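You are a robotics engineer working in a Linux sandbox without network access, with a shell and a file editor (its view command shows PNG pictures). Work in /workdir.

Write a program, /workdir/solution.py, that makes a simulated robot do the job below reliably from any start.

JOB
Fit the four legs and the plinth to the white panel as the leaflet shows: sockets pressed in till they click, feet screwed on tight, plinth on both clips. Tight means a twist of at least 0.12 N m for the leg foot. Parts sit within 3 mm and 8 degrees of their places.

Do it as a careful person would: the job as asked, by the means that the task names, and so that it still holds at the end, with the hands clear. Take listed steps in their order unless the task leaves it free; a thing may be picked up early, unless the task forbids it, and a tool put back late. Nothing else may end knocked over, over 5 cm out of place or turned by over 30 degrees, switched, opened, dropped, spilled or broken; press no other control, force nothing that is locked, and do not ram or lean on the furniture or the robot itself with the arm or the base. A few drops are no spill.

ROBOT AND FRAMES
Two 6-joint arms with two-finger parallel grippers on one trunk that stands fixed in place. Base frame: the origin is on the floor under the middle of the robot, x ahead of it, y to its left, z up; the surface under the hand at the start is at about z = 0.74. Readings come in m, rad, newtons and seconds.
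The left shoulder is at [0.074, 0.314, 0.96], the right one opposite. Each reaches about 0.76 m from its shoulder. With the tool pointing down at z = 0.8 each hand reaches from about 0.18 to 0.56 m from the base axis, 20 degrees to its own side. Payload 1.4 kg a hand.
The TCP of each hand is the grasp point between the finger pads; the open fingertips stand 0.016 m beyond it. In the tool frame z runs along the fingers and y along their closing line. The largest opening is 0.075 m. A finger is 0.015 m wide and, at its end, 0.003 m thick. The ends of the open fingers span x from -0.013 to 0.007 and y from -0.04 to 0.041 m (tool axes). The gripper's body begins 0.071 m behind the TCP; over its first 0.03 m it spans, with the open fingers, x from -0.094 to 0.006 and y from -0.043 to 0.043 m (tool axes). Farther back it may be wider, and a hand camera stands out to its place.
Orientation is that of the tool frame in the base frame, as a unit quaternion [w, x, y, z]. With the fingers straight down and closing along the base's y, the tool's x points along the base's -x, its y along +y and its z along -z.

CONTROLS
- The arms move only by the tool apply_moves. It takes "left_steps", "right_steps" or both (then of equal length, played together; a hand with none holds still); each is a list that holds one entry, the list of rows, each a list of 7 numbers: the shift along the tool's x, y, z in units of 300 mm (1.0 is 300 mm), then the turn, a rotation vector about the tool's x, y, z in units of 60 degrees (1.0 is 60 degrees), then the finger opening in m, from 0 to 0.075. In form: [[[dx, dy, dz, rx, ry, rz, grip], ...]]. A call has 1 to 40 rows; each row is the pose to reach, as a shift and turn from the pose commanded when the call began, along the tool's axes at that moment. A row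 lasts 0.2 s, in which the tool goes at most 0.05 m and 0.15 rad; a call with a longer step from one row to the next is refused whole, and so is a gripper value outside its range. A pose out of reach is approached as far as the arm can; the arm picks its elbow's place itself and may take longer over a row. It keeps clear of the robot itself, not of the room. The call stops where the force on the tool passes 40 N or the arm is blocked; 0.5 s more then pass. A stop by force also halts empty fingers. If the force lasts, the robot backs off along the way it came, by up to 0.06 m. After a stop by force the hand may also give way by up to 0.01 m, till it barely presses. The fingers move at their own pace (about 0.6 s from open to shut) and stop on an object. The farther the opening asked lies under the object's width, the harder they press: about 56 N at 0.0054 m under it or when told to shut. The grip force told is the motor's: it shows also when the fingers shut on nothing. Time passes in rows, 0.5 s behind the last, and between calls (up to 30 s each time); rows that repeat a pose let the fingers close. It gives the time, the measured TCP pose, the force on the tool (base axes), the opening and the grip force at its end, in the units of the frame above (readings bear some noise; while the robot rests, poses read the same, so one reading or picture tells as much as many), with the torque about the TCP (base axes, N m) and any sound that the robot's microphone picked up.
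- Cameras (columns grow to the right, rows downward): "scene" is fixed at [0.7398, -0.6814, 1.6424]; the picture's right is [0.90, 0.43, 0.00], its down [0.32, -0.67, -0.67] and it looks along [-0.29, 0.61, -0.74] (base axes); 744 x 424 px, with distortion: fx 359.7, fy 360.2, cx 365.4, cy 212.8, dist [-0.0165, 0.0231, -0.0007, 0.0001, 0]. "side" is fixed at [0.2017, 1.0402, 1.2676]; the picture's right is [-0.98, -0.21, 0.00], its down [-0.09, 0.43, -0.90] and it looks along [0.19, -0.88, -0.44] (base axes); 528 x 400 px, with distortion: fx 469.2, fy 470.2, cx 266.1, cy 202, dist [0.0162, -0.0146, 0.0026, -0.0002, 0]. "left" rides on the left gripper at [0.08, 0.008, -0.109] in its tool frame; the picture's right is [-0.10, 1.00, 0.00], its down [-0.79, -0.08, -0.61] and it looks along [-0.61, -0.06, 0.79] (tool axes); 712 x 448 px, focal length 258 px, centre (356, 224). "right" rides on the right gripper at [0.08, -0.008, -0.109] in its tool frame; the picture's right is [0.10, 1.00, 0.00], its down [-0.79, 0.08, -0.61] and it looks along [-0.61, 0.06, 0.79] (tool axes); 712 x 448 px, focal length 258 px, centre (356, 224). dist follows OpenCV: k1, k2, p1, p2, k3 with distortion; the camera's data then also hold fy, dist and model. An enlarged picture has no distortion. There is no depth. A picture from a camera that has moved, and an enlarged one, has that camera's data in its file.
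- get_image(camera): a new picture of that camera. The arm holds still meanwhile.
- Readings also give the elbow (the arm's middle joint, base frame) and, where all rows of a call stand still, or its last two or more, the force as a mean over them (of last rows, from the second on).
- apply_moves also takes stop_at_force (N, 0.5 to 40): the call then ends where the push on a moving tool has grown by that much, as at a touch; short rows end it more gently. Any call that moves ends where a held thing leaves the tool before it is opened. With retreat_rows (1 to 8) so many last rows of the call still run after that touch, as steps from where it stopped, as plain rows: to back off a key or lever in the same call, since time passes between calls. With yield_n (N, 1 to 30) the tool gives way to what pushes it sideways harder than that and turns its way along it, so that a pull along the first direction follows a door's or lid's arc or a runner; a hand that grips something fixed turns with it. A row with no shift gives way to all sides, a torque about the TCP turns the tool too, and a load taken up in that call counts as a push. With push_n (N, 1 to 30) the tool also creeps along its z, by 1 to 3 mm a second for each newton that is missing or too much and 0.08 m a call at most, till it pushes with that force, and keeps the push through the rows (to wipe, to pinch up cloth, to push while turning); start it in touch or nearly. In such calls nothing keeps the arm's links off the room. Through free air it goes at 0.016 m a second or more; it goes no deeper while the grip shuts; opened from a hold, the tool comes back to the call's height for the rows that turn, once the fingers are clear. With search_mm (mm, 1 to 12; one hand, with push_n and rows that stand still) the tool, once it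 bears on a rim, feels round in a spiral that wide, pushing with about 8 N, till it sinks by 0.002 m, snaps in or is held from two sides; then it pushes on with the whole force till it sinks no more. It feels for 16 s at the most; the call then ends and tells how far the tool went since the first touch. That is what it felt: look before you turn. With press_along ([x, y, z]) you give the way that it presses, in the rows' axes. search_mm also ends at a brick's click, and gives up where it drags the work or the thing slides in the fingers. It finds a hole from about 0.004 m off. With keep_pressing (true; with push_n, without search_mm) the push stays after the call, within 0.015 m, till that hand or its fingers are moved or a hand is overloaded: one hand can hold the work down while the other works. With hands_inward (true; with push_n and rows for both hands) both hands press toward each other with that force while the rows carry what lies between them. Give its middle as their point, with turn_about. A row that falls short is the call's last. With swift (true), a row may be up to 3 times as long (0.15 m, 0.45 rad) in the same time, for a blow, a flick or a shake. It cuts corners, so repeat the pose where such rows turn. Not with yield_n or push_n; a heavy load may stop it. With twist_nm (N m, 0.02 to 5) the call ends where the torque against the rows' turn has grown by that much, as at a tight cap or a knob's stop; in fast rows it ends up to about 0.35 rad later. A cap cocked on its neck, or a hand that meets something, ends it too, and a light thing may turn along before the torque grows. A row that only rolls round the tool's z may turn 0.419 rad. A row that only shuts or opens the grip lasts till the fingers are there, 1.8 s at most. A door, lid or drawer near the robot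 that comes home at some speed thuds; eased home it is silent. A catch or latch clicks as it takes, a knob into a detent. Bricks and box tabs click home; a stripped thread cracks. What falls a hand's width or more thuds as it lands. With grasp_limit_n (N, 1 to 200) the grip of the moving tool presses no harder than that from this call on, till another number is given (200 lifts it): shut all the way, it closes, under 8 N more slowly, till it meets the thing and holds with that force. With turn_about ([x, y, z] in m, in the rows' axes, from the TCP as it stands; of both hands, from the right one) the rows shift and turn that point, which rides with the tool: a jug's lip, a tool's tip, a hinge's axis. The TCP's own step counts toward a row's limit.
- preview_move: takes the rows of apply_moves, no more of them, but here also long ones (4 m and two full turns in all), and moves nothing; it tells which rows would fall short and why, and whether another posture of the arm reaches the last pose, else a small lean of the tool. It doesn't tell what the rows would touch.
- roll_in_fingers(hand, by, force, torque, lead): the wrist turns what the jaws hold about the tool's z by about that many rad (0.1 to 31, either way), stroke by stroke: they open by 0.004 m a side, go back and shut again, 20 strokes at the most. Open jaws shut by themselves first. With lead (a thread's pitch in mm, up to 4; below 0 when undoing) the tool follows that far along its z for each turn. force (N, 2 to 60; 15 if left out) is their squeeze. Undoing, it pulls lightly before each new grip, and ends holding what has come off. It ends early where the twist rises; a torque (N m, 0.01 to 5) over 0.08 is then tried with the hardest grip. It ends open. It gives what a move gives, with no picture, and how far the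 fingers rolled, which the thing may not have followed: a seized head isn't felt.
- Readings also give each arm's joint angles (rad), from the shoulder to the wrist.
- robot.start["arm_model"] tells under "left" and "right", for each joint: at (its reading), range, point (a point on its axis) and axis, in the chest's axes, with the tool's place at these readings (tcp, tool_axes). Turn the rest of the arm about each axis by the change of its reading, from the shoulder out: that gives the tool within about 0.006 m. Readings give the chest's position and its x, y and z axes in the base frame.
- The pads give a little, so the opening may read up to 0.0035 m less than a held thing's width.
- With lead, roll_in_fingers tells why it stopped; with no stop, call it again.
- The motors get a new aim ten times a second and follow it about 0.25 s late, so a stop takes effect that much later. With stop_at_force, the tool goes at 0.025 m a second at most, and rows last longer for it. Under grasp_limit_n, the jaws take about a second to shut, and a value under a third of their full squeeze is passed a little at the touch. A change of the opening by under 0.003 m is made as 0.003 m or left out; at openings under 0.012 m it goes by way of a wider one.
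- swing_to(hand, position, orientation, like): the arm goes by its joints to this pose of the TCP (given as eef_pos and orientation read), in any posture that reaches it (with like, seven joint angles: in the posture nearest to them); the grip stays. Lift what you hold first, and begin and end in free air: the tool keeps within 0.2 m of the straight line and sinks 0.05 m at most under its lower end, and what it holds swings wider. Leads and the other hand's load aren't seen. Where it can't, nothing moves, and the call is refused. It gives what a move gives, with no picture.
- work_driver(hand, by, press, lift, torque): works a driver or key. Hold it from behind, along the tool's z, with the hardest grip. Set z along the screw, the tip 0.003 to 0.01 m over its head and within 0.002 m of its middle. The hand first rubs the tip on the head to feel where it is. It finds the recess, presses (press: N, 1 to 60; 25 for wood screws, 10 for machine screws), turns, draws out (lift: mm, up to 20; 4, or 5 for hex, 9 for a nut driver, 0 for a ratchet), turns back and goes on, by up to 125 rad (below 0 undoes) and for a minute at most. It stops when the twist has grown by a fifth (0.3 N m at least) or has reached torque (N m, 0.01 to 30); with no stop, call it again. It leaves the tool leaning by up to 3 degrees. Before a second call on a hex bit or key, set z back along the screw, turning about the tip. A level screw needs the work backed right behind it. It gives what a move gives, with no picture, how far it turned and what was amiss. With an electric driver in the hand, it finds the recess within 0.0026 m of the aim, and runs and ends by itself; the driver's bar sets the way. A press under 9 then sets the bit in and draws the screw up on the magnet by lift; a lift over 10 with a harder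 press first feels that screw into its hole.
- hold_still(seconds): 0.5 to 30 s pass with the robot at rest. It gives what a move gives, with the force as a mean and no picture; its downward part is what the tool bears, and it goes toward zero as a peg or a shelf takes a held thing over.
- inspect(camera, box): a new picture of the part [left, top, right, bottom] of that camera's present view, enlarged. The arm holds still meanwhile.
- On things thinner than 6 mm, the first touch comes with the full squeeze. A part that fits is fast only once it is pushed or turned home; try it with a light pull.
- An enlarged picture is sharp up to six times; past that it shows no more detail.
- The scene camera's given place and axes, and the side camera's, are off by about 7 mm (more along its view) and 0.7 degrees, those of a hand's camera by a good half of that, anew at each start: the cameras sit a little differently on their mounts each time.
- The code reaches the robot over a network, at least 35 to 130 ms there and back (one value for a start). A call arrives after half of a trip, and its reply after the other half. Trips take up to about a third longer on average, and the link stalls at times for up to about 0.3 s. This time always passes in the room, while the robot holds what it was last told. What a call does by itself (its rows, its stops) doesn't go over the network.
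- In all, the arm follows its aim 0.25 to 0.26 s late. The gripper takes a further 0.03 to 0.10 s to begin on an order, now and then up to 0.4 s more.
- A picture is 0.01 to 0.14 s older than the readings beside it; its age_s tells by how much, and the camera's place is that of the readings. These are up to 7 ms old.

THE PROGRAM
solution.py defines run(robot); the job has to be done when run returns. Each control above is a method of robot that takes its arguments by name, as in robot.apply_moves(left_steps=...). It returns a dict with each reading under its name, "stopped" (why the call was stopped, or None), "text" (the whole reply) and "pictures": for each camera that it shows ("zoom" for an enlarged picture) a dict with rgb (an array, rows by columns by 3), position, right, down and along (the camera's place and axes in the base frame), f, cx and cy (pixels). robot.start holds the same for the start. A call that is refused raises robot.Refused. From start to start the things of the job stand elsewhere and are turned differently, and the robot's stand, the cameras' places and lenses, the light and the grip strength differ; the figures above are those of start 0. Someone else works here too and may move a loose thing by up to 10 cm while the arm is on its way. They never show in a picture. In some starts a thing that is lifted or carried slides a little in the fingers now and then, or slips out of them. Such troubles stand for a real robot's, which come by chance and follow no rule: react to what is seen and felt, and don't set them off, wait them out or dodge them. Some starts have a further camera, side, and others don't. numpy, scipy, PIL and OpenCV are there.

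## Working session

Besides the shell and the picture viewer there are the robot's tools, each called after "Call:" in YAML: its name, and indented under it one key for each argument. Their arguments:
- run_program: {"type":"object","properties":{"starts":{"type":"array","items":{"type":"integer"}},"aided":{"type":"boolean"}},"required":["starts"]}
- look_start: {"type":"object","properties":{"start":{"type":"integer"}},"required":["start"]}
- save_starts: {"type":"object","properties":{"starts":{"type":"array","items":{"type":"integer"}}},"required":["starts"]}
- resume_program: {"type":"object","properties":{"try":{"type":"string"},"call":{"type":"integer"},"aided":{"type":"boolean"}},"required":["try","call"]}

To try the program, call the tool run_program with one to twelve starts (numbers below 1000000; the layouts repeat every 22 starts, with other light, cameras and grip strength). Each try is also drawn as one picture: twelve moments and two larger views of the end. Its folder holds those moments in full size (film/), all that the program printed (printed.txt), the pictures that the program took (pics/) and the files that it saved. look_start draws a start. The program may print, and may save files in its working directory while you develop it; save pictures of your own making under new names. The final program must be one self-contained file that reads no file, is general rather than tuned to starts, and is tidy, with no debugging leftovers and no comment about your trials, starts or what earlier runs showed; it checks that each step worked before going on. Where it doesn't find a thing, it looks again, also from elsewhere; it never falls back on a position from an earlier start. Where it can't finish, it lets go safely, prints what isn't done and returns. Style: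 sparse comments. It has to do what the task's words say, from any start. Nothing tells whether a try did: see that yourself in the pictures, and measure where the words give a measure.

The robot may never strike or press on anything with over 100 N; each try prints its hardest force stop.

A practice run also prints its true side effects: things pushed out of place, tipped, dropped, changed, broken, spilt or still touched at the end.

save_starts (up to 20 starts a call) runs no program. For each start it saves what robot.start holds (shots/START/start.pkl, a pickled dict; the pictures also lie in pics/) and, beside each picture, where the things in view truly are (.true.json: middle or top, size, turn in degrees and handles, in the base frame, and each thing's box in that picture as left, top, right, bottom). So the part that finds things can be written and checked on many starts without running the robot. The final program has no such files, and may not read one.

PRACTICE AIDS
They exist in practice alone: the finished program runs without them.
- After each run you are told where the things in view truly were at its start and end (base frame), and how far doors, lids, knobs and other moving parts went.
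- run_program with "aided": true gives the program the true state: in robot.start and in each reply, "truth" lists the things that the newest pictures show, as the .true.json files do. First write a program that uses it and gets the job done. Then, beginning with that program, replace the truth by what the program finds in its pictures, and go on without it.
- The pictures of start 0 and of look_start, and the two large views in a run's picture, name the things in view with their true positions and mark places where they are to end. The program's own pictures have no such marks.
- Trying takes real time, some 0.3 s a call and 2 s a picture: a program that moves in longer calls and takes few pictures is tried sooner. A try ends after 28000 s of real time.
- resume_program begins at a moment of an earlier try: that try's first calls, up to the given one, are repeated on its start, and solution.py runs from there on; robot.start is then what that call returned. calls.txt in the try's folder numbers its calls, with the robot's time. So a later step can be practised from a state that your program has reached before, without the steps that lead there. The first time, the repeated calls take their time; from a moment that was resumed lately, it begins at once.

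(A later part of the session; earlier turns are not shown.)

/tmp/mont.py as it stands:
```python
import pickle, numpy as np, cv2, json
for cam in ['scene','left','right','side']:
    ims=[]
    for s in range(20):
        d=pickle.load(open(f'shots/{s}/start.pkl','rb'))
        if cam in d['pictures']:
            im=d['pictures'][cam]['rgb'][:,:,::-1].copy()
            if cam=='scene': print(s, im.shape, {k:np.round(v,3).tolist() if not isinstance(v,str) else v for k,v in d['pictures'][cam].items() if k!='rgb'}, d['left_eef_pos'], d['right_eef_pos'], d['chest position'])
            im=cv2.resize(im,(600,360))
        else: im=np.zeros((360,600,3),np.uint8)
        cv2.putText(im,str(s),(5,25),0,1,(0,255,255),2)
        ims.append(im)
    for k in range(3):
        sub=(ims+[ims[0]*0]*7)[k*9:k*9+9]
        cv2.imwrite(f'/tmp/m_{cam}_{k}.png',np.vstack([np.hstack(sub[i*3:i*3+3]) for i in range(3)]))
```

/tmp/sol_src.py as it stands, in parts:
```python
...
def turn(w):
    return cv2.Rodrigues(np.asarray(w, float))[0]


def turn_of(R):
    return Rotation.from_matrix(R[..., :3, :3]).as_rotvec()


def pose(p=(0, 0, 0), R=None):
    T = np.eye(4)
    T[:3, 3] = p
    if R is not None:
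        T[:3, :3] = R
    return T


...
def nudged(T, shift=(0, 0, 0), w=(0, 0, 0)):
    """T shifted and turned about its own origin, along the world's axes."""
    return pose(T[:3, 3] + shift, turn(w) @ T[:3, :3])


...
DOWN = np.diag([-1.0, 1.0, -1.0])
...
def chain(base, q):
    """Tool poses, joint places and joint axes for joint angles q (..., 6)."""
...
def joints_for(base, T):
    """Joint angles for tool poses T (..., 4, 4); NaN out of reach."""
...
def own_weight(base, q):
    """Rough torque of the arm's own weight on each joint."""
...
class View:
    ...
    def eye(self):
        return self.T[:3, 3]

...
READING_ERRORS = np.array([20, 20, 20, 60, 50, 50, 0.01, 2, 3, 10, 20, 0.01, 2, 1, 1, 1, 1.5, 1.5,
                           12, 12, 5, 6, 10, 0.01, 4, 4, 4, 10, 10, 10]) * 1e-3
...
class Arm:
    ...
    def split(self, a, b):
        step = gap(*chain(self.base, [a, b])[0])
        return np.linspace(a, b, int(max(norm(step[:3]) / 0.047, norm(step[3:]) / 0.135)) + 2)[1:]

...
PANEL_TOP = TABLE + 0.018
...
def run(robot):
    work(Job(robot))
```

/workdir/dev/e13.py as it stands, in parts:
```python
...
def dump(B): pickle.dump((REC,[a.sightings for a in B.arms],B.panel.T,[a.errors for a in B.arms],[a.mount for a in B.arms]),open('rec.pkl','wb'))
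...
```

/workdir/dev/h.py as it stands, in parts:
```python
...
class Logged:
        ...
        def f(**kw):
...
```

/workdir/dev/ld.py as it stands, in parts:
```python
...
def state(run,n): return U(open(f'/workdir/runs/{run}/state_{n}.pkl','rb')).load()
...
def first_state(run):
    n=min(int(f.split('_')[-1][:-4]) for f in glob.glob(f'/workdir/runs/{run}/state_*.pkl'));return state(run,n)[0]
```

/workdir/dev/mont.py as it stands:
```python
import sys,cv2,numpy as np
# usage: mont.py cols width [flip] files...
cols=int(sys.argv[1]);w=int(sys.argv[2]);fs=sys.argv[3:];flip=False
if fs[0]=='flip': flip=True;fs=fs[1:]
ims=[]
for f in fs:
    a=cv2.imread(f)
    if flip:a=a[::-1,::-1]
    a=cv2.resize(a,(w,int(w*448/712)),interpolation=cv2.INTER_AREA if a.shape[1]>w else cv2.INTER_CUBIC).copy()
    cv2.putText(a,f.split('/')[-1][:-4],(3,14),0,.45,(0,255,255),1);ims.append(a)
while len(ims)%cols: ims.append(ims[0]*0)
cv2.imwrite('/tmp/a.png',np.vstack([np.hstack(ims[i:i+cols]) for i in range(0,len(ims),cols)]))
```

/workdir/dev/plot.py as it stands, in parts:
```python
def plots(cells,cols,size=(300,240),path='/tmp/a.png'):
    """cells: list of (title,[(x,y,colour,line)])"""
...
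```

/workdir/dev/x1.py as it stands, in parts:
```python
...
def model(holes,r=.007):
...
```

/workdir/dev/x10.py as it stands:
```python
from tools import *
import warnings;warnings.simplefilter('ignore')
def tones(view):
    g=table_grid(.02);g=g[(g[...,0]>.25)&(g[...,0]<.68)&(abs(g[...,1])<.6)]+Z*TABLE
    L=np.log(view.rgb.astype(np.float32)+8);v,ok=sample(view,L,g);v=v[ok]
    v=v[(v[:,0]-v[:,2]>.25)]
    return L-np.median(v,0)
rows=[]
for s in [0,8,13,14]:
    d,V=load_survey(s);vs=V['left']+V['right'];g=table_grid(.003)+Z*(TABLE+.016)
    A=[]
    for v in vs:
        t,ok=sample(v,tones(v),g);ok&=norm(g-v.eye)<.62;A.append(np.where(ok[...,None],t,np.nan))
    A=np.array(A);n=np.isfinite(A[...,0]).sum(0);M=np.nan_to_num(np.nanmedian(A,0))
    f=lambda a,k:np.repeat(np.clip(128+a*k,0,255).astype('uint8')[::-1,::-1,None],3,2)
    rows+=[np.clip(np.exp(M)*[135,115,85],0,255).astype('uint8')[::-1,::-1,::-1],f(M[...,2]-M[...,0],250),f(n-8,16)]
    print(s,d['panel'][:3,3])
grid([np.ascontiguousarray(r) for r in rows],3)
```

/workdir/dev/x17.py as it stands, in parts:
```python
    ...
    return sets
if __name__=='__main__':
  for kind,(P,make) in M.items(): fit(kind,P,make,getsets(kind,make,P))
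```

View /tmp/a.png

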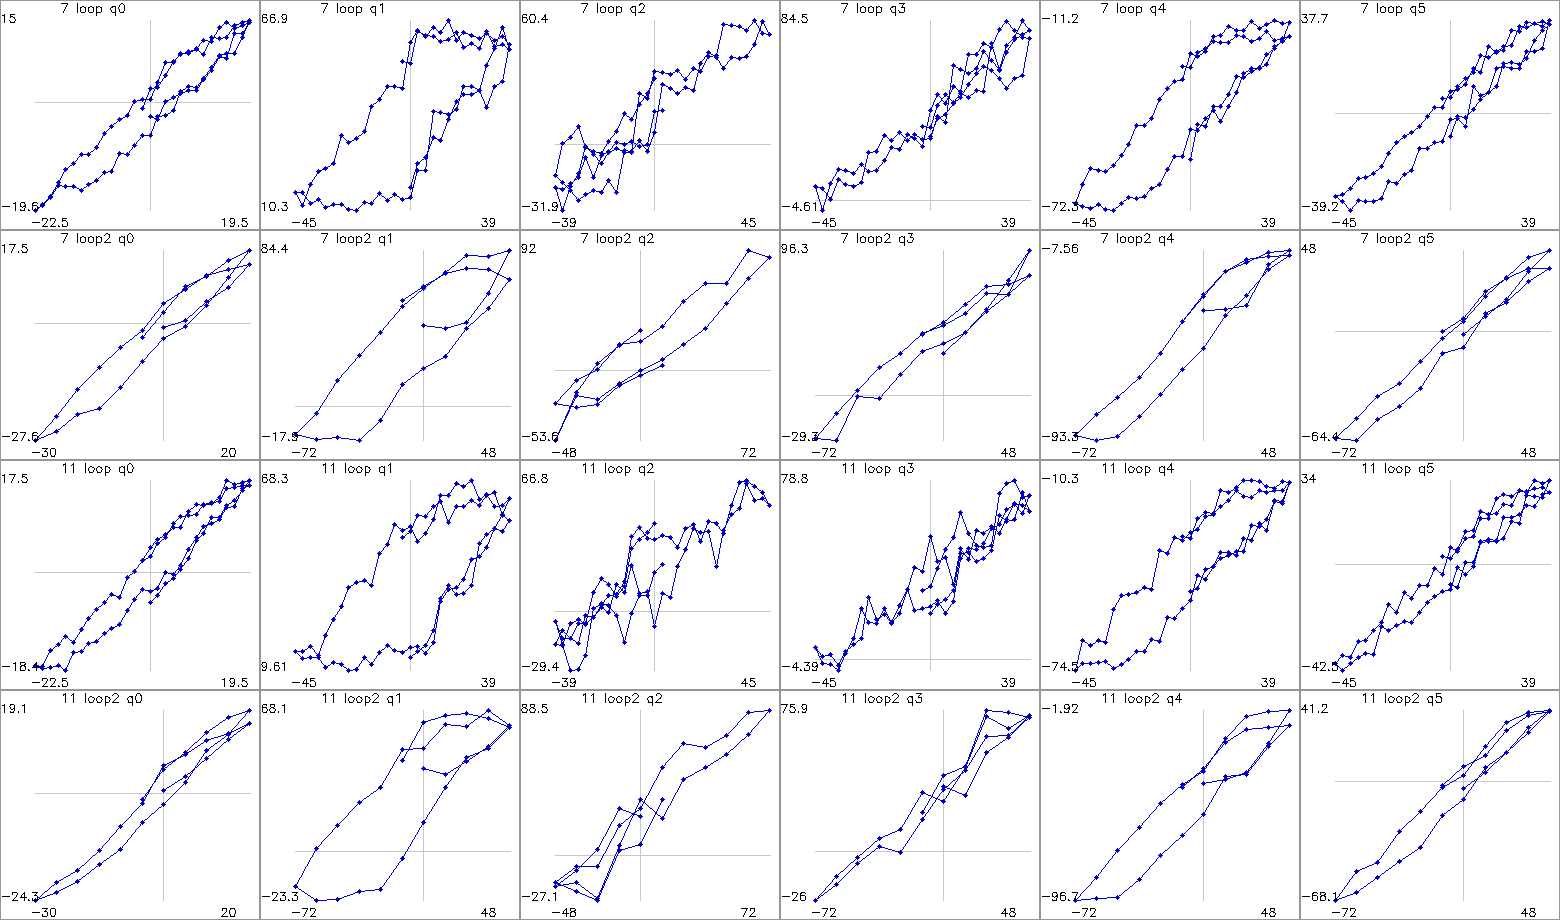

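```bash
cd /workdir/dev; cat > /tmp/y3.py <<'E'
exec(open('ld.py').read());exec(open('plot.py').read())
cells=[]
for s,side in ((7,'left'),(7,'right'),(11,'left'),(11,'right')):
    REC=pickle.load(open(f'/workdir/runs/053_start{s}/rec.pkl','rb'))[0]
    R=[x for x in REC if x['tag'] in('','random') and x['side']==side and not x['stop']];a=np.array([x['aims'][-1] for x in R]);q=np.array([x['q'] for x in R])
    d=np.array([x['aims'][-1]-x['aims'][max(-3,-len(x['aims']))] for x in R]);n=np.arange(len(R))
    base=np.array([.06,.3 if side=='left' else -.3,.96]);W=own_weight(base,q)
    for k in range(6):
        x=n if k in(0,4,5) else W[:,k]
        cells.append((f'{s} {side} q{k}',[(x[m],(a-q)[m,k]*1e3,c,False) for m,c in ((d[:,k]>0.02,(200,0,0)),(d[:,k]<-0.02,(0,0,220)))]))
plots(cells,6,(260,230))
import pickle
for s in (0,1,2,3):
    st=pickle.load(open(f'/workdir/shots/{s}/start.pkl','rb'))
    for side in('left','right'):
        R=Rotation.from_quat(np.roll(st[side+'_orientation'],-1)).as_matrix()
        print(np.array(st[side+'_joint angles']),joints_for(np.array([.06,.3 if side=='left' else -.3,.96]),pose(st[side+'_eef_pos'],R)))
print(st.keys(),st['left_orientation'],st['left_eef_pos'],st['left_joint angles'])
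E
python3 /tmp/y3.py 2>&1 | tail -12; head -c 1500 ../runs/053_start11/calls.txt
```

```text
[-0.778  0.058  0.     1.686  1.389  1.581 -0.775] [ 0.7779  0.0573  0.1142 -0.1813  0.01   -0.776 ]
[0.621 0.412 0.    1.403 1.319 1.574 0.616] [ 0.6209  0.4113 -0.1671 -0.2508 -0.0046 -0.6169]
[-0.651  0.094  0.     1.812  1.246  1.585 -0.649] [ 0.6502  0.095   0.2398 -0.3241  0.0157 -0.6481]
[0.759 0.288 0.    1.386 1.485 1.574 0.754] [ 0.7606  0.2879 -0.1832 -0.0864 -0.0048 -0.7547]
[-0.764  0.059  0.     1.7    1.37   1.585 -0.761] [ 0.7652  0.059   0.1294 -0.1994  0.0144 -0.7612]
[0.593 0.361 0.    1.471 1.293 1.576 0.59 ] [ 0.5929  0.3602 -0.0975 -0.2782 -0.0056 -0.5909]
[-0.883  0.401  0.     1.408  1.319  1.581 -0.876] [ 0.8825  0.4018 -0.1612 -0.2529  0.0102 -0.8745]
[0.822 0.403 0.    1.417 1.318 1.58  0.819] [ 0.822   0.4044 -0.1565 -0.2505 -0.0086 -0.818 ]
dict_keys(['stopped', 'text', 'clock', 'left_eef_pos', 'left_orientation', 'left_contact_force', 'left_torque', 'left_gripper_width', 'left_finger_force', 'left_joint angles', 'left_elbow', 'right_eef_pos', 'right_orientation', 'right_contact_force', 'right_torque', 'right_gripper_width', 'right_finger_force', 'right_joint angles', 'right_elbow', 'chest position', 'chest axes', 'pictures', 'arm_model']) [0.0, -0.004, 1.0, 0.008] [0.2551, 0.593, 0.9626] [-0.883, 0.401, 0.0, 1.408, 1.319, 1.581, -0.876]
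1 0.1 s get_image
2 0.1 s get_image
3 0.9 s swing_to
4 3.5 s apply_moves
5 4.2 s swing_to
6 6.4 s apply_moves
7 6.4 s get_image
8 9.1 s apply_moves
9 9.1 s get_image
10 10.7 s apply_moves
11 10.7 s get_image
12 14.6 s apply_moves
13 14.7 s get_image
14 16.5 s apply_moves
15 16.5 s get_image
16 19.1 s apply_moves
17 19.1 s get_image
18 20.8 s apply_moves
19 20.8 s get_image
20 23.1 s apply_moves
21 23.1 s get_image
22 24.6 s apply_moves
23 24.6 s get_image
24 26.9 s apply_moves
25 27.0 s get_image
26 28.8 s apply_moves
27 28.8 s get_image
28 31.6 s apply_moves
29 31.6 s get_image
30 34.0 s apply_moves
31 34.1 s get_image
32 36.4 s apply_moves
33 36.5 s get_image
34 39.7 s apply_moves
35 39.7 s get_image
36 41.5 s apply_moves
37 41.5 s get_image
38 43.3 s apply_moves
39 43.4 s get_image
40 45.2 s apply_moves
41 48.5 s apply_moves
42 49.3 s apply_moves
43 49.4 s get_image
44 51.8 s apply_moves
45 51.9 s get_image
46 53.6 s apply_moves
47 53.6 s get_image
48 55.7 s apply_moves
49 55.8 s get_image
50 57.9 s apply_moves
51 57.9 s get_image
52 59.4 s apply_moves
53 59.5 s get_image
54 62.0 s apply_moves
55 62.0 s get_image
56 63.7 s apply_moves
57 63.8 s get_image
58 66.1 s apply_moves
59 66.1 s get_image
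60 69.1 s apply_moves
61 69.1 s get_image
62 70.9 s apply_moves
63 70.9 s get_image
64 73.7 s apply_moves
65 73.8 s get_image
66 76.2 s apply_moves
67 76.2 s get_image
68 78.4 s apply_moves
69 78.4 s get_image
70 81.6 s apply_moves
71 81.7 s get_image
72 83.5 s apply_moves
73 83.5 
```

View /tmp/a.png

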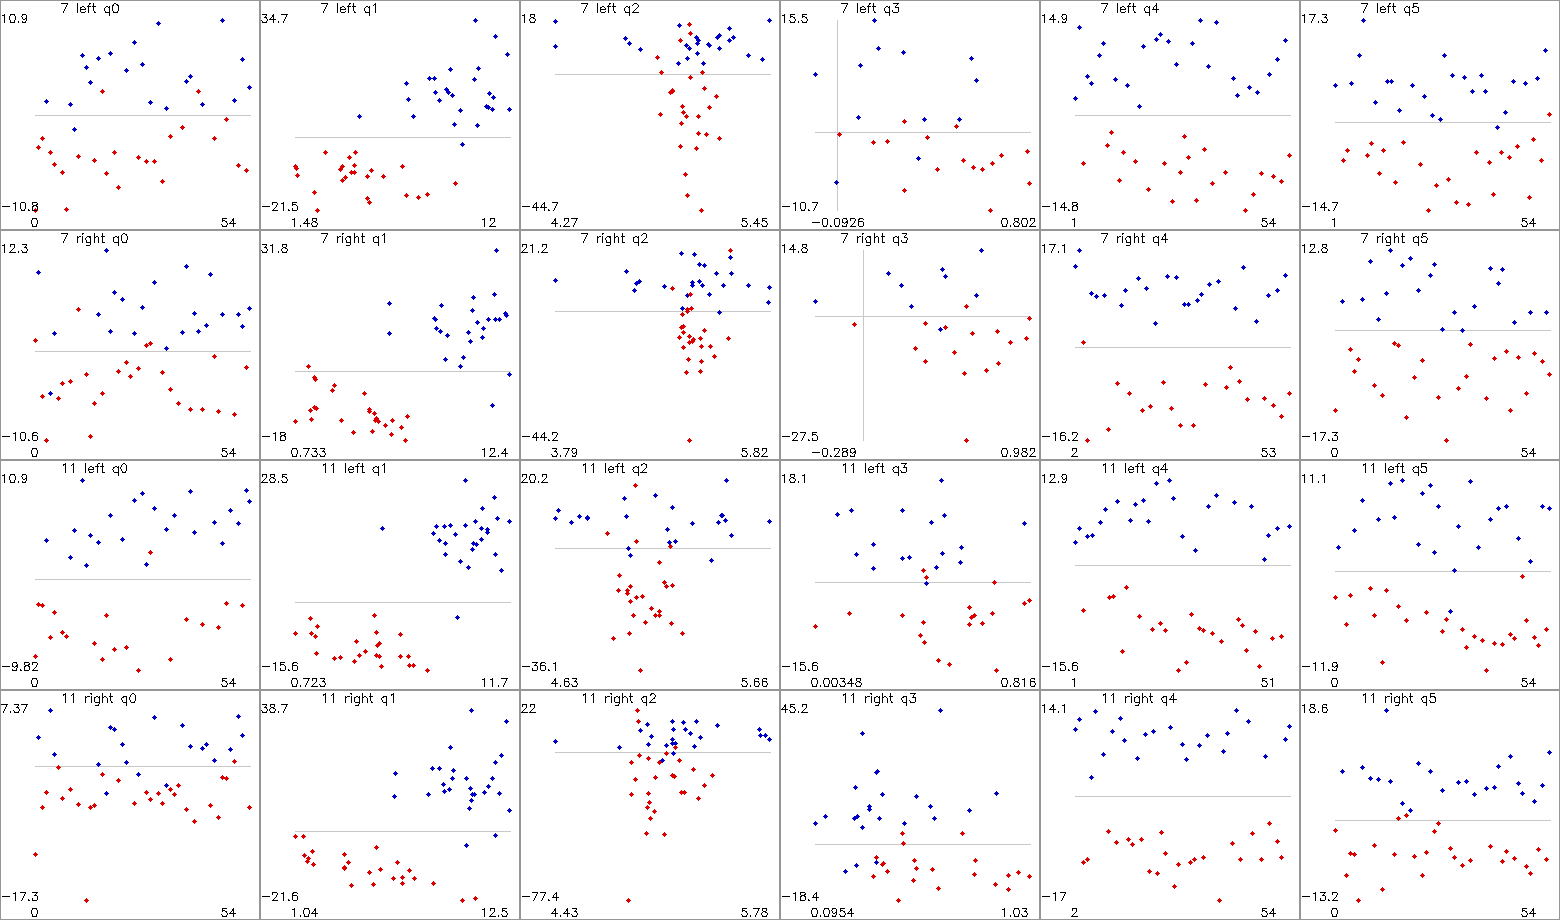

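```bash
cd /workdir/dev; cat > /tmp/y4.py <<'E'
exec(open('ld.py').read())
for run in('052_start11','052_start7'):
    ns=sorted(int(f.split('_')[-1][:-4]) for f in glob.glob(f'/workdir/runs/{run}/state_*.pkl'))
    for n in ns[::2][:14]:
        B=state(run,n)[0]
        print(run[-7:],n,*[((a.lag[1]+a.lag[-1])*500).round().astype(int) for a in B.arms])
print(B.arms[0].reply['text'][:900]);print(B.arms[0].reply['left_joint angles'])
E
python3 /tmp/y4.py; grep -c swing_to ../runs/052_start11/calls.txt; grep swing_to ../runs/052_start11/calls.txt | head -20
```

```text
start11 79 [ 0  2 -3  1  0  1] [ 2  3 -3  2 -3 -1]
start11 137 [ 0 -3  0 -2  1  0] [ 2  3 -3  2 -3 -1]
start11 201 [ 1 -1 -1 -1  0 -1] [ 2  3 -3  2 -3 -1]
start11 253 [ 1 -3 -2 -3  0  0] [ 2  3 -3  2 -3 -1]
start11 302 [ 1 -2 -1 -3  0  0] [ 2  3 -3  2 -3 -1]
start11 377 [ 0  5 -7  1  1 -1] [ 1  5 -4  3 -6  0]
start11 437 [ 0  6 -8  2  1  0] [ -5   3  -4  -5 -11   0]
start11 488 [-2  7 -8 -1  2  2] [ -7   3  -7  -7 -13  -1]
start11 607 [-2  7 -8 -1  2  2] [-12   5  -9  -6 -14   4]
start11 774 [-2  5 -7  2  2  0] [-10   5  -7  -9 -14   0]
start11 1013 [-2  4 -6  0  2  0] [-11   7  -1  -4 -15   1]
start11 1077 [-4  8 -8 -1  2  3] [-11  10  -6   0 -11   5]
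start11 1136 [ -5   8 -10   0   2   3] [-11   6  -6  -2 -12   5]
start11 1192 [ -5  11 -12   1   2   1] [-14   5  -9  -2 -12   7]
_start7 79 [-1  0 -2  3  0  0] [ 0  2 -1 -2  0  2]
_start7 139 [-1 -3 -2 -1  0  0] [ 0  2 -1 -2  0  2]
_start7 196 [-1 -4 -1 -1  0  0] [ 0  2 -1 -2  0  2]
_start7 256 [-1 -5 -1 -2  0  1] [ 0  2 -1 -2  0  2]
_start7 309 [ 0 -4 -2  2  0  1] [ 0  2 -1 -2  0  2]
_start7 414 [-1 -5 -1  0  0  1] [ 0  3 -2  0  0  0]
_start7 643 [-1 -2 -4  5 -1  2] [ 1  4 -1 -2 -1 -1]
_start7 881 [-1 -1 -1  0  0  2] [ 0  3  3 -4 -1 -1]
_start7 947 [-3 -4  4 -4  0  6] [-1  5  2 -3 -2  0]
_start7 1011 [-2 -2  7 -5 -2  6] [-2  5  1 -5 -1  1]
_start7 1069 [-4 -4  7 -5  1  7] [-3  4  3 -7  1  3]
clock: 1813.4
left_eef_pos: [0.3733, 0.103, 1.0413]
left_orientation: [0.265, 0.211, 0.939, -0.06]
left_contact_force: [7.7, -2.7, 4.4]
left_torque: [0.06, 0.06, -0.08]
left_gripper_width: 0.0746
left_finger_force: 0.0
left_joint angles: [0.579, 0.056, 0.0, 1.573, 0.969, 1.641, 0.117]
left_elbow: [0.089, 0.2809, 1.2241]
right_eef_pos: [0.4956, 0.0396, 0.9358]
right_orientation: [0.246, -0.614, 0.722, 0.202]
right_contact_force: [4.3, 2.5, -5.0]
right_torque: [0.0, -0.06, 0.04]
right_gripper_width: 0.0159
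right_finger_force: 52.7
right_joint angles: [0.578, 0.86, 0.0, 0.838, 0.963, 1.115, -0.719]
right_elbow: [0.2439, -0.18, 1.132]
left joints allow a turn about the tool's z of: [2.269, -1.92]
chest position: [-0.0001, 0.0002, 0.96]
chest axes: [[1.0, 0.0, -0.0001], [0.0, 1.0, 0.0], [0.0001, 0.0, 1.0]]
[0.579, 0.056, 0.0, 1.573, 0.969, 1.641, 0.117]
3
3 0.9 s swing_to
5 2.6 s swing_to
105 145.2 s swing_to
```

```bash
cd /workdir; grep -c REFUSED runs/052_start*/log.txt; dev/L 052_start11 | sed -n '257,290p;327,352p' | cut -c1-220; ls runs/052_start11/*fault.jpg | head -3; ls runs/052_start5/*fault.jpg | head -4
```

```text
runs/052_start11/log.txt:0
runs/052_start3/log.txt:0
runs/052_start5/log.txt:0
runs/052_start7/log.txt:0
##### fit_foot (65, -100) t492 t446
plan foot value 3.24 right [ 0.3252 -0.172   0.762 ] lean 1 tilt 30 None
relook foot 0.53 70 [-2.5  0.9 -0.7  4.3 11.6 -0.1]
  [v065]
  correct [-6.8  6.  -0.8  3.6 13.8 10.3]
  correct [-0.8  7.6  0.5  1.1 -3.6 27.4]
grasp miss [-2.6  6.7  1.2  9.1  3.6 -0.6] open 0.075
  width 0.0 0.051000000000000004
!!!!! the fingers missed the foot
== checkpoint 389 fault
panel 0.79 531 [ 1.9 -1.5 -0.6 -0.9  0.7 -0.9]
leaflet 0.9274526
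stock [('foot', 0.74, [0.668, -0.135, 0.759], 1), ('foot', 0.69, [0.507, -0.176, 0.767], 2), ('foot', 0.56, [0.317, -0.306, 0.762], 1), ('foot', 0.58, [0.3, -0.254, 0.758], 62)] [ 0.4809 -0.4033  0.8197]
== checkpoint 437 stock
##### fit_foot (65, -100) t545 t572
plan foot value 3.13 right [ 0.5066 -0.1757  0.7667] lean 2 tilt 30 None
relook foot 0.34 53 [ -0.4  -0.5   0.1 -12.1  27.7   0.2]
  [v067]
!!!!! the foot is not where it was
== checkpoint 442 fault
panel 0.86 565 [ 0.1  0.2 -0.7 -1.4 -1.9  0.5]
leaflet 0.9234614
stock [('foot', 0.81, [0.67, -0.135, 0.759], 1), ('foot', 0.69, [0.506, -0.176, 0.767], 1), ('foot', 0.52, [0.32, -0.307, 0.761], 3), ('foot', 0.61, [0.302, -0.254, 0.756], 61)] [ 0.4802 -0.4029  0.8188]
== checkpoint 488 stock
##### fit_foot (65, -100) t624 t650
plan foot value 3.05 right [ 0.3205 -0.3073  0.7606] lean 3 tilt 30 None
relook foot 0.57 83 [-3.5  0.5  0.3  9.9 45.  -0.7]
  [v069]
grasp miss [-1.   5.2 -0.4  8.4  2.   3.1] open 0.075
  width 0.0502 0.051000000000000004
hold 0.78/66 0.78/66 [ 2.5 -4.4  1.8 -9.9 -6.1  2.1]
  [v070]
hold 0.78/81 0.78/82 [ 0.6  0.9 -0.1  1.3 -4.3  2.6]
  [v071]
##### fit_foot (65, 100) t624 t889
plan foot value 2.72 right [ 0.3016 -0.2541  0.7565] lean 61 tilt 55 None
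relook foot 0.67 83 [-0.5 -1.7  1.7 -8.5 -0.5  8.9]
  [v077]
grasp miss [-2.4  3.  -1.1  1.   3.4  1.4] open 0.075
  width 0.0509 0.051000000000000004
hold 0.50/29 0.67/49 [  1.8  -3.2   2.1  54.8 -23.   11.8]
  [v078]
hold 0.56/40 0.57/42 [ 0.   0.4  0.5 -0.7  0.9 -0.1]
  [v079]
seat tube 0.80 20 [-0.1  6.   0.2  2.6  0.1  0. ]
  [v080]
!!!!! the place for the foot is not to be seen
== checkpoint 607 fault
hold 0.60/55 0.61/56 [ 0.3  0.2 -0.2  0.7  1.  -0.4]
  [v082]
set down [-3.4355  1.4092  2.1515]
panel 0.86 562 [-0.  -0.1 -0.6 -1.5 -1.1 -0.8]
leaflet 0.91398853
stock [('foot', 0.81, [0.669, -0.137, 0.759], 2), ('foot', 0.66, [0.507, -0.176, 0.766], 2), ('foot', 0.54, [0.35, 0.044, 0.778], 0)] [ 0.4772 -0.4019  0.8191]
== checkpoint 659 stock
##### fit_foot (65, 100) t953 t981
plan foot value 3.45 left [0.3499 0.0436 0.7785] lean 0 tilt 25 None
relook foot 0.64 77 [ 0.8 -0.1  1.   2.9 -3.9  0. ]
  [v083]
grasp miss [ 0.3 -0.6 -0.1 -0.9  1.3 -2.8] open 0.075
runs/052_start11/v066_fault.jpg
runs/052_start11/v068_fault.jpg
runs/052_start11/v081_fault.jpg
runs/052_start5/v084_fault.jpg
runs/052_start5/v092_fault.jpg
runs/052_start5/v097_fault.jpg
runs/052_start5/v123_fault.jpg
```

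```bash
cd /workdir/runs/052_start11; python3 /workdir/dev/mont.py 3 620 v065_relook.jpg v067_relook.jpg v069_relook.jpg v077_relook.jpg v079_hold.jpg v080_seat.jpg; cp /tmp/a.png /tmp/b.png; cp v066_fault.jpg /tmp/c.jpg; grep -n '#3[5-9][0-9] ' log.txt | cut -c1-200 | head -20; dev=../../dev; ../../dev/L 052_start11 | sed -n '236,257p' | cut -c1-160
```

```text
seat tube 0.77 88 [-0.6  0.6 -0.5 -1.5 -4.2 -0. ]
  [v061]
  poke [-3.   0.5 -1.5]
  drag [ 3.1 -0.9 -1.6] [ 7.6 -2.8  4.8]
  drag [ 8.7  0.6 -2.5] [ 6.1 -2.1  5.2]
  drag [ 9.4  1.3 -3.1] [ 6.9 -1.7  7.6]
  drag [10.7 -0.4 -3.6] [ 4.9 -2.   8. ]
  drag [12.   0.3 -3.6] [ 6.5 -3.   8. ]
  drag [17.2 -0.3 -9.4] [ 5.1 -2.5  6. ]
  sink [ 11.2  -0.4 -20.8] [ 8.3 -3.3  1. ]
  slid [-1.2 -0.6 -0.6] [ 4.8 -1.2  2.6]
  press [-3.2  1.2 -7.8] [-0.3  0.4  3.5]
relook clip 0.66 67 [ 0.5 -0.1  0.6  1.9 -5.5 25.3]
  [v062]
  anchor 0.75 593 [ 2.4 -0.8 -0.4 -1.6 -4.   0.8]
  anchor 0.74 702 [ 2.1 -2.  -0.2 -2.  -3.4  0.6]
measure clip 0.69 158 [ -1.6   0.1  -0.4   7.3 -13.4   5.4]
  [v063]
  [v064]
clip off 1.7634269861791996
== checkpoint 377 fit_clip
##### fit_foot (65, -100) t492 t446
```

View /tmp/b.png

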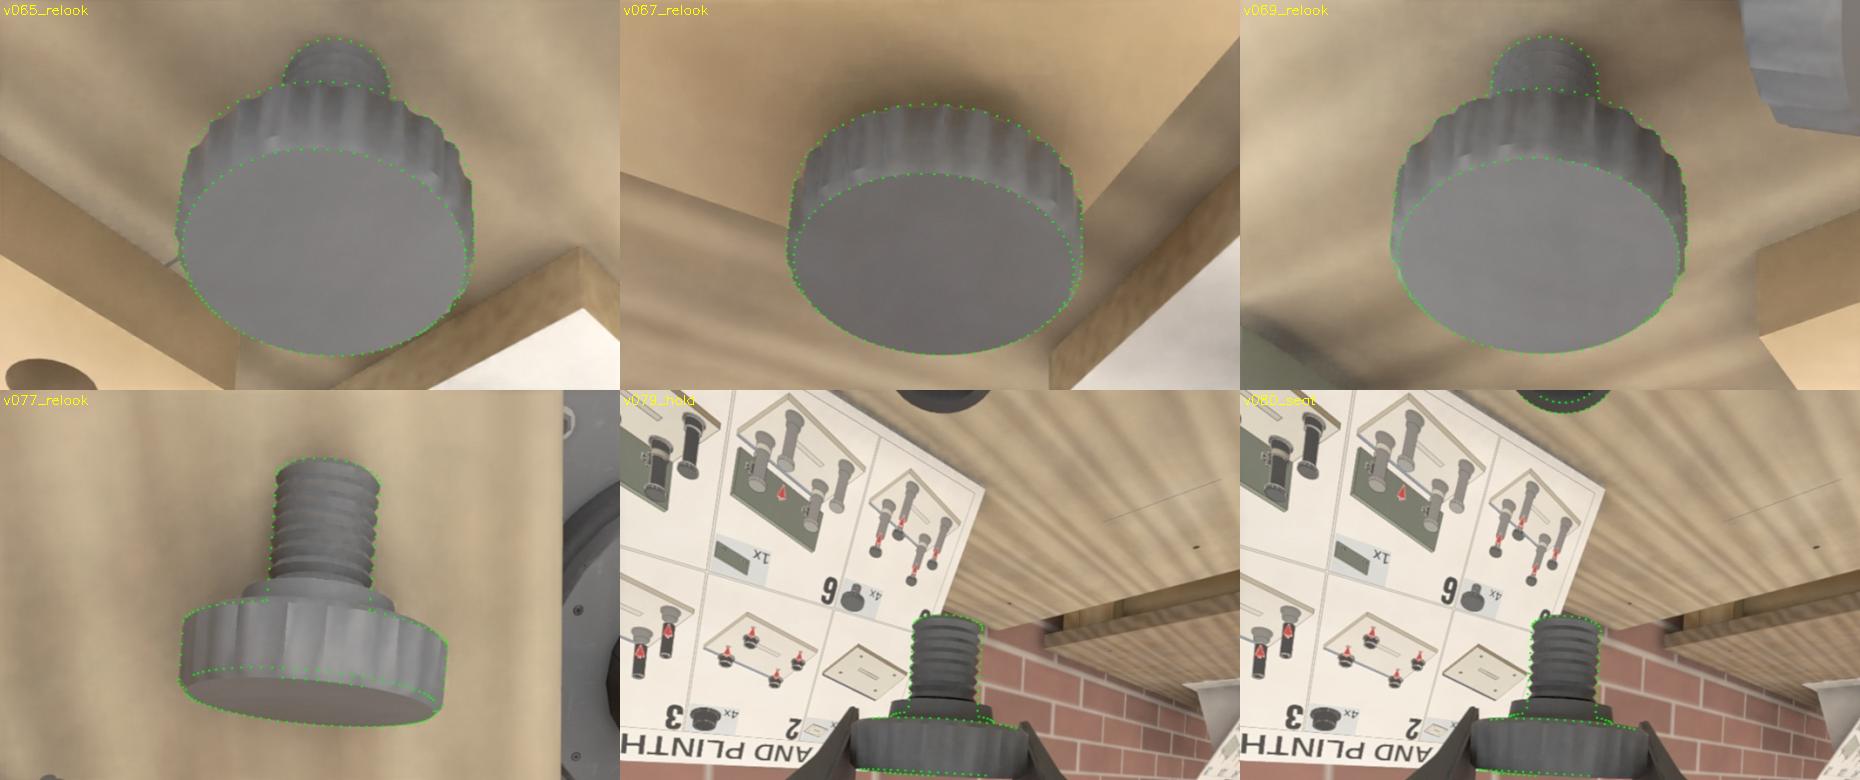

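View /tmp/c.jpg

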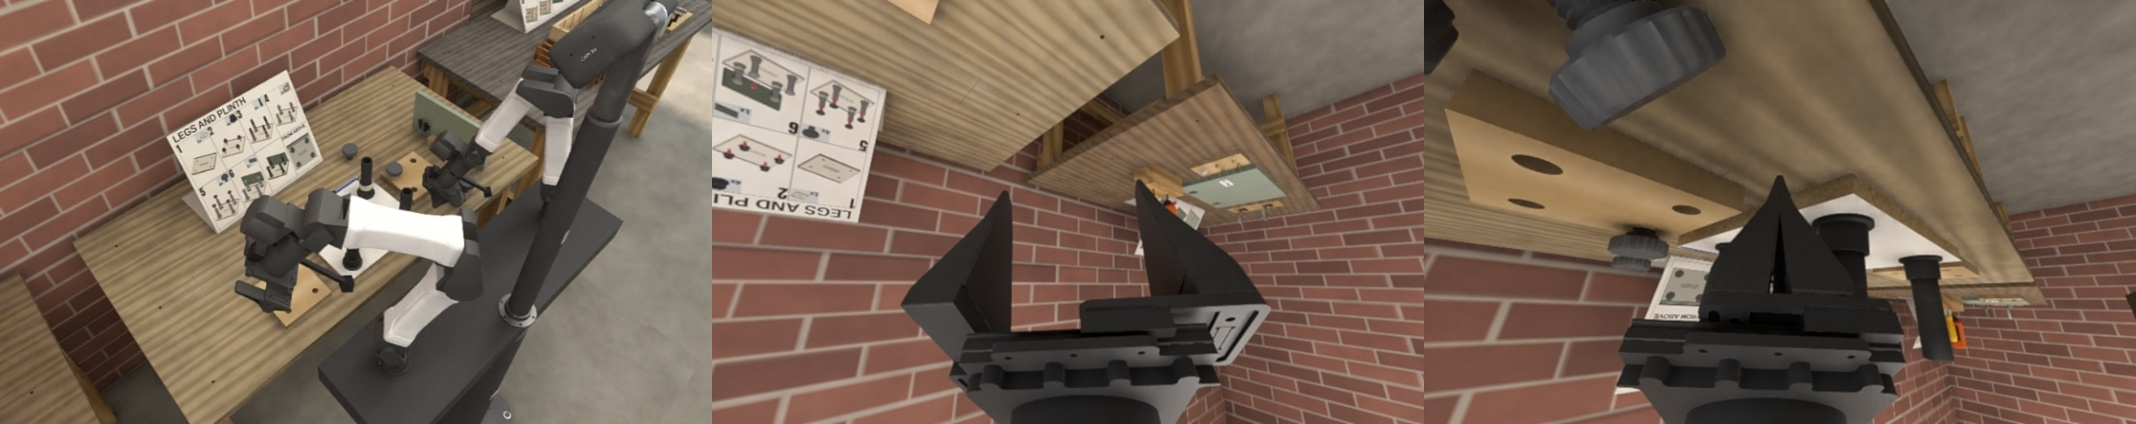

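```bash
cd /workdir/dev; cat > /tmp/y5.py <<'E'
exec(open('ld.py').read())
import sys
def jac(q):
    T,pl,ax=chain(np.zeros(3),q)
    return T,np.swapaxes(np.concatenate([np.cross(ax,T[...,None,:3,3]-pl),ax],-1),-1,-2)
DATA=[]
for s in (5,7,11):
    REC,S,P,E,M=pickle.load(open(f'/workdir/runs/053_start{s}/rec.pkl','rb'))
    for i in (0,1):
        if len(S[i])>20: DATA.append((f'{s}{"LR"[i]}',np.array([.06,.3-.6*i,.96]),M[i],P,*[np.array(v) for v in zip(*S[i])]))
def dls(J,s,lam,rot=1.):
    J=J*np.r_[1,1,1,rot,rot,rot][:,None]
    return (np.swapaxes(J,-1,-2)@np.linalg.solve(J@np.swapaxes(J,-1,-2)+lam**2*np.eye(6),s[...,None]))[...,0]
def old(base,q,way,e):
    q=q+e[:6]+e[6:12]*own_weight(base,q)+e[12:18]*way
    return pose(base+e[18:21],turn(e[21:24]))@chain(np.zeros(3),q)[0]
def shift(lam,rot=1.):
    def f(base,q,way,e):
        d=e[:6]+e[6:12]*own_weight(base,q)+e[12:18]*way
        T,J=jac(q);s=np.broadcast_to(np.r_[e[18:21],0,0,0],q.shape)
        return pose(base,turn(e[21:24]))@chain(np.zeros(3),q+d+dls(J,s,lam,rot))[0]
    return f
def fit(model,D,sel=slice(None),extra=()):
    name,base,mount,P,q,way,seen_,root=D;SP=np.r_[READING_ERRORS,extra]
    def raw(x):
        e=x[:-3]*SP;Q=nudged(P,x[-3:]*[1,1,0]*.02,Z*x[-1]*.05)
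        found=model(base,q,way,e)@nudged(mount,e[24:27],e[27:30])@seen_
        return np.c_[found[:,:3,3]-Q[:3,3],turn_of(found[:,:3,:3]@Q[:3,:3].T)]
    def res(x):
        m=(root@raw(x)[...,None])[sel].ravel()
        return np.r_[m/(1+m**2/9)**.25,x]
    r=least_squares(res,np.zeros(len(SP)+3),method='lm')
    return 2*r.cost,r.x[:-3]*SP,raw(r.x),(root@raw(r.x)[...,None])[...,0]
if __name__=='__main__':
    print([(d[0],len(d[4]),int((d[4][:,2]<-0.9).sum())) for d in DATA])
    for name,m in [('old',old)]+[(f'shift {l}',shift(l)) for l in (0.001,0.01,0.02,0.03,0.05,0.08)]:
        R=[fit(m,d) for d in DATA];print('%-12s'%name,np.round([r[0] for r in R]),*[(r[1][18:21]*1e3).round().astype(int) for r in R],flush=True)
E
python3 /tmp/y5.py
```

```text
[('5L', 45, 4), ('7L', 45, 0), ('7R', 45, 4), ('11L', 45, 0), ('11R', 45, 7)]
old          [ 114.  135.  571.  126. 1143.] [0 0 0] [0 0 0] [ 5  4 -4] [0 0 0] [ 0  1 -3]
shift 0.001  [109.  95. 457. 119. 915.] [-4 -5  1] [-15   1   2] [17  3 -3] [12  1  0] [-16  -6  -2]
shift 0.01   [107.  93. 456. 118. 870.] [-6 -5  1] [-17   1   2] [16  3 -3] [12  1  0] [23  5 -1]
shift 0.02   [112. 121. 457. 117. 910.] [2 2 1] [ 8 -2  1] [15  4 -3] [10  1  0] [21  4 -1]
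shift 0.03   [112. 117. 463. 116. 937.] [1 1 1] [ 7 -1  1] [13  4 -3] [7 1 0] [18  4 -2]
shift 0.05   [111. 112. 479. 115. 971.] [1 1 1] [5 0 1] [10  3 -3] [4 0 1] [14  3 -2]
shift 0.08   [ 110.  110.  506.  114. 1011.] [1 0 2] [4 0 1] [ 8  3 -3] [3 0 1] [11  3 -2]
```

```bash
cd /workdir/dev; cat > /tmp/y6.py <<'E'
__name__='x';exec(open('/tmp/y5.py').read())
for d in (DATA[4],DATA[2]):
    c,e,raw,m=fit(shift(0.01),d);print(d[0],c,(e*1e3).round().astype(int))
    for i in np.argsort(-(m**2).sum(1))[:12]: print(i,d[4][i].round(2),(raw[i]*1e3).round(1),round((m[i]**2).sum()))
E
python3 /tmp/y6.py
```

```text
11R 869.5029194958154 [-14  14  20  54   9  54   0   1   0   7  26   0  -2  -1   0  -1  -1   0  23   5  -1  -2 -29   0  -4   1  -1   0  -3  -2]
17 [ 1.    1.09 -1.07 -0.27 -0.77  0.72] [  7.2  15.   15.1  52.7 -32.8   4.9] 2637
29 [ 0.46  1.16 -1.01 -0.26  0.71 -1.19] [  8.8   4.2  14.1  26.7 -58.3   0.8] 1794
27 [ 0.03  0.74 -1.01 -0.26  0.32  0.85] [ 13.1  -0.1   6.5   0.2 -41.   -0.1] 842
41 [ 0.68  1.02 -0.98 -0.25 -0.12 -0.13] [-2.  -1.1 -1.2  1.9 -2.3  1.9] 27
31 [ 0.07  0.94 -0.86 -0.36  0.66  1.1 ] [-1.8 -0.2 -0.5 -0.5  0.5 -1.5] 15
15 [-0.09  0.88 -0.88 -0.43  0.27  1.12] [-2.7  1.2 -0.3  0.9  1.   2.7] 14
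18 [ 0.38  0.7  -0.58 -0.54  0.08  0.8 ] [-0.9  1.4  0.3  0.8  2.6  2. ] 11
19 [ 0.04  0.77 -0.63 -0.21  0.23  0.6 ] [-1.3  0.4 -0.1 -0.6  5.1  2.1] 8
33 [ 0.84  0.58 -0.81 -0.25  0.24 -0.48] [-1.   0.8 -0.7  1.7 -0.7  1.4] 7
0 [ 0.71  0.14 -0.17 -0.37  0.01  0.01] [ 0.2  0.9  1.1 -0.3 -1.9  0.1] 7
39 [ 0.79  0.73 -0.91 -0.31  0.25 -0.65] [-0.1 -0.9 -0.9  2.8  0.9 -0.6] 6
34 [ 0.41  0.07  0.57 -0.93  0.65  0.17] [ 0.3 -1.1  0.4 -3.   3.7 -0.5] 5
7R 455.6271401606278 [-21   4   9  50 -25  28   0   1   1  10  23   0  -2  -1   0   0  -1  -1  16   3  -3   1 -22   0   2   3  -5   5   0  -4]
33 [ 0.35  0.8  -1.04 -0.32 -0.01  1.06] [ 20.5   6.6  14.5  18.6 -55.9   1.1] 2030
29 [ 0.51  0.89 -0.97 -0.26  0.01  1.1 ] [  6.    2.4   4.7   8.9 -15.9  -0.9] 240
17 [ 0.88  1.04 -1.07 -0.23 -0.2   1.25] [ 0.1 -1.2 -0.8 -0.4  5.  -1. ] 8
36 [-1.    0.09  0.35 -0.21  0.35  0.7 ] [-1.4 -1.2  2.5 -0.5  1.4  0.2] 7
11 [ 0.27  0.99 -0.98 -0.47  0.27  1.23] [-1.6  0.1 -1.1 -0.   5.5  1.1] 7
8 [ 0.5   0.4  -0.35 -0.33  0.38  0.97] [-0.6  0.9 -0.3  1.   2.5  3.5] 6
2 [ 0.27  0.05  0.38 -0.83  0.64  0.96] [ 0.8 -0.3  0.2 -1.6 -2.9 -0.8] 5
28 [ 0.8  -0.49  0.47 -0.52  0.36 -0.19] [-1.4 -0.3  0.4 -0.1  3.1 -1.4] 5
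10 [ 0.83  0.1   0.04 -0.35 -0.11 -0.82] [ 0.3  0.2  1.2 -2.5 -0.9 -0.1] 5
42 [ 0.82 -0.15 -0.05 -0.4   0.27 -0.18] [-1.2  0.6 -0.1 -0.2 -0.9 -0.9] 4
3 [ 0.83 -0.66  0.96 -1.14 -0.01 -0.08] [-0.4 -0.9 -0.5 -2.3  1.7 -1.7] 4
14 [ 0.48  0.21  0.04 -0.49  0.46  0.83] [ 0.9  0.4  0.   1.2 -2.5 -0.9] 4
```

```bash
cd /workdir/dev; cat /tmp/x10.py | head -50; cat > /tmp/y7.py <<'E'
__name__='x';exec(open('/tmp/y5.py').read())
for run in ('052_start5','045_start5'):
    B=first_state(run);a=B.arms[1];DATA.append((run,a.base,a.mount,B.panel.T,*[np.array(v) for v in zip(*a.sightings)]))
def attrue(lam):
    def f(base,q,way,e):
        d=e[:6]+e[6:12]*own_weight(base,q)+e[12:18]*way;s=np.broadcast_to(np.r_[e[18:21],0,0,0],q.shape);p=q+d
        for _ in range(4): p=q+d+dls(jac(p)[1],s,lam)
        return pose(base,turn(e[21:24]))@chain(np.zeros(3),p)[0]
    return f
def second(base,q,way,e):
    # old model, plus a free inward term that grows toward the straight elbow
    T=old(base,q,way,e);r=np.c_[np.cos(q[:,0]),np.sin(q[:,0]),0*q[:,0]]
    T[:,:3,3]-=r*(e[30]/(q[:,2]+1.33)**2)[:,None];return T
for name,m,x in [('old',old,())]+[(f'shift {l}',shift(l),()) for l in (0.001,0.01,0.015,0.02,0.03)]+[(f'true {l}',attrue(l),()) for l in (0.02,0.04)]+[('second',second,(0.002,))]:
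    R=[fit(m,d,d[4][:,2]>-0.95,x) for d in DATA];print('%-12s'%name,np.round([r[0] for r in R]),*[(r[1][18:21]*1e3).round().astype(int) for r in R],flush=True)
E
python3 /tmp/y7.py
```

```text
exec(open('ld.py').read())
obs=pickle.load(open('/tmp/obs.pkl','rb'))
old=Arm.truly
def make(lam,at,rows=6,w=1.0):
    def truly(self,q,way=0.0,errors=None):
        e=self.errors if errors is None else errors
        q1=q+e[:6]+e[6:12]*own_weight(self.base,q)+e[12:18]*way
        T,pl,ax=chain(np.zeros(3),q if at=='q' else q1)
        J=np.concatenate([np.cross(ax,T[...,None,:3,3]-pl),w*ax],-1)[...,:rows]
        A=np.swapaxes(J,-1,-2)@J+lam**2*np.eye(rows)
        dq=(J@np.linalg.solve(A,np.broadcast_to(np.r_[e[18:21],0,0,0][:rows,None],A.shape[:-1]+(1,))))[...,0]
        return pose(self.base,turn(e[21:24]))@chain(np.zeros(3),q1+dq)[0]
    return truly
def chi(a,P):
    q,way,seen_,root=(np.array(v) for v in zip(*a.sightings))
    found=a.truly(q,way)@a.true_mount()@seen_
    miss=np.c_[found[:,:3,3]-P[:3,3],turn_of(found[:,:3,:3]@P[:3,:3].T)]
    return ((root@miss[...,None])**2).sum(),((a.errors/READING_ERRORS)**2).sum()
for name,f in [('old',old)]+[((l,at,w),make(l,at,6,w)) for w in (1,0.3) for at in ('q','q1') for l in (1e-3,0.005,0.01,0.02,0.03)]:
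    Arm.truly=f
    B=first_state('052_start5');a=B.arms[1];a.calibrate(B.panel,False)
    out=[]
    for r,k in ((127,130),(127,121),(140,143),(140,153)):
        hold=inv(a.truly(obs[r][0]))@obs[r][1];out.append((gap(a.truly(obs[k][0])@hold,obs[k][1])*1e3).round(0)[:3])
    print(name,'chi %.1f %.1f'%chi(a,B.panel.T),*out,(a.errors[18:21]*1e3).round(1))
old          [ 97. 135. 152. 126. 211.  39.  44.] [0 0 0] [0 0 0] [ 7  2 -4] [0 0 0] [ 2 -1 -4] [-6  2  6] [-6  1  5]
shift 0.001  [ 88.  95. 111. 119. 150.  21.  23.] [-11  -4   1] [-15   1   2] [15  6 -3] [12  1  0] [-12  -6  -3] [-22   8   4] [-24   8   4]
shift 0.01   [ 88.  93. 111. 118. 131.  21.  23.] [-12  -4   1] [-17   1   2] [15  5 -3] [12  1  0] [19  5 -2] [-22   8   4] [-24   8   4]
shift 0.015  [ 94. 123. 110. 117. 131.  22.  24.] [7 3 1] [ 9 -2  1] [14  5 -3] [11  1  0] [18  5 -2] [-22   8   4] [-25   8   4]
shift 0.02   [ 94. 121. 110. 117. 131.  22.  24.] [5 2 1] [ 8 -2  1] [13  4 -3] [10  1  0] [18  4 -2] [-22   8   4] [-25   8   4]
shift 0.03   [ 94. 117. 110. 116. 133.  24.  26.] [3 2 1] [ 7 -1  1] [12  3 -3] [7 1 0] [16  3 -2] [-21   8   5] [-24   8   4]
true 0.02    [ 95. 127. 141. 122. 177.  39.  44.] [3 3 1] [6 2 0] [10  1 -4] [ 5 -1  0] [18  6 -4] [-4  0  6] [-4 -1  5]
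true 0.04    [ 93. 109. 111. 115. 132.  39.  44.] [2 1 1] [7 0 1] [10  2 -4] [5 0 0] [14  3 -3] [ 0 -5  6] [-1 -6  5]
second       [ 94. 106. 118. 119. 136.  39.  44.] [0 0 1] [0 0 1] [ 7  2 -3] [0 0 0] [ 2 -1 -2] [-6  2  6] [-6  2  5]
```

```bash
cd /workdir/dev; ls ../shots | tr '\n' ' '; ls ../shots/7; cat > /tmp/y8.py <<'E'
__name__='x';exec(open('/tmp/y5.py').read())
def truth_panel(s):
    for f in glob.glob(f'/workdir/shots/{s}/**/*.true.json',recursive=True):
        j=json.load(open(f))
        for t in (j if isinstance(j,list) else j.get('things',[])):
            if 'floor' in t['name']: return t
D=[]
for run in ['045_start2','052_start5','045_start8','052_start11','052_start7','052_start3','025_start6']:
    s=int(run.split('start')[1]);t=truth_panel(s)
    if t is None: print('no',s);continue
    B=first_state(run);P=pose([*t['centre'][:2],PANEL_TOP])
    for a in B.arms: D.append((run[-7:]+a.side[0],a.base,a.mount,P,*[np.array(v) for v in zip(*a.sightings)]))
for d in DATA: D.append((d[0],d[1],d[2],pose([*truth_panel(int(d[0][:-1]))['centre'][:2],PANEL_TOP]),*[v[d[4][:,2]>-0.95] for v in d[4:]]))
pickle.dump(D,open('/tmp/D.pkl','wb'))
def fit2(model,D):
    name,base,mount,P,q,way,seen_,root=D;SP=READING_ERRORS
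    def res(x):
        e=x*SP;found=model(base,q,way,e)@nudged(mount,e[24:27],e[27:30])@seen_
        m=(root@np.c_[found[:,:3,3]-P[:3,3],turn_of(found[:,:3,:3]@P[:3,:3].T)][...,None]).ravel()
        return np.r_[m/(1+m**2/9)**.25,x]
    r=least_squares(res,np.zeros(len(SP)),method='lm');return 2*r.cost,r.x*SP
m=shift(0.01);np.set_printoptions(linewidth=250)
for d in D:
    c,e=fit2(m,d);base=d[1];sg=np.sign(base[1]);out=[]
    for p in ([.3,.3*sg,.8],[.4,.15*sg,.8],[.35,.1*sg,.96]):
        q=joints_for(base,pose(p,DOWN));out.append(((m(base,q,0,e)[:3,3]-p)*1e3).round().astype(int))
    print('%-9s %3.0f %3.0f'%(d[0],fit2(old,d)[0],c),(e[[0,1,2,3,4,5,8,9,10,18,19,20,21,22]]*1e3).round().astype(int),*out)
E
python3 /tmp/y8.py
```

```text
0 1 10 11 12 13 14 15 16 17 18 19 2 3 4 5 6 7 8 9 pics
start.pkl
no 11
no 7Traceback (most recent call last):
  File "/tmp/y8.py", line 13, in <module>
    for d in DATA: D.append((d[0],d[1],d[2],pose([*truth_panel(int(d[0][:-1]))['centre'][:2],PANEL_TOP]),*[v[d[4][:,2]>-0.95] for v in d[4:]]))
                                                   ~~~~~~~~~~~~~~~~~~~~~~~~~~~^^^^^^^^^^
TypeError: 'NoneType' object is not subscriptable
```

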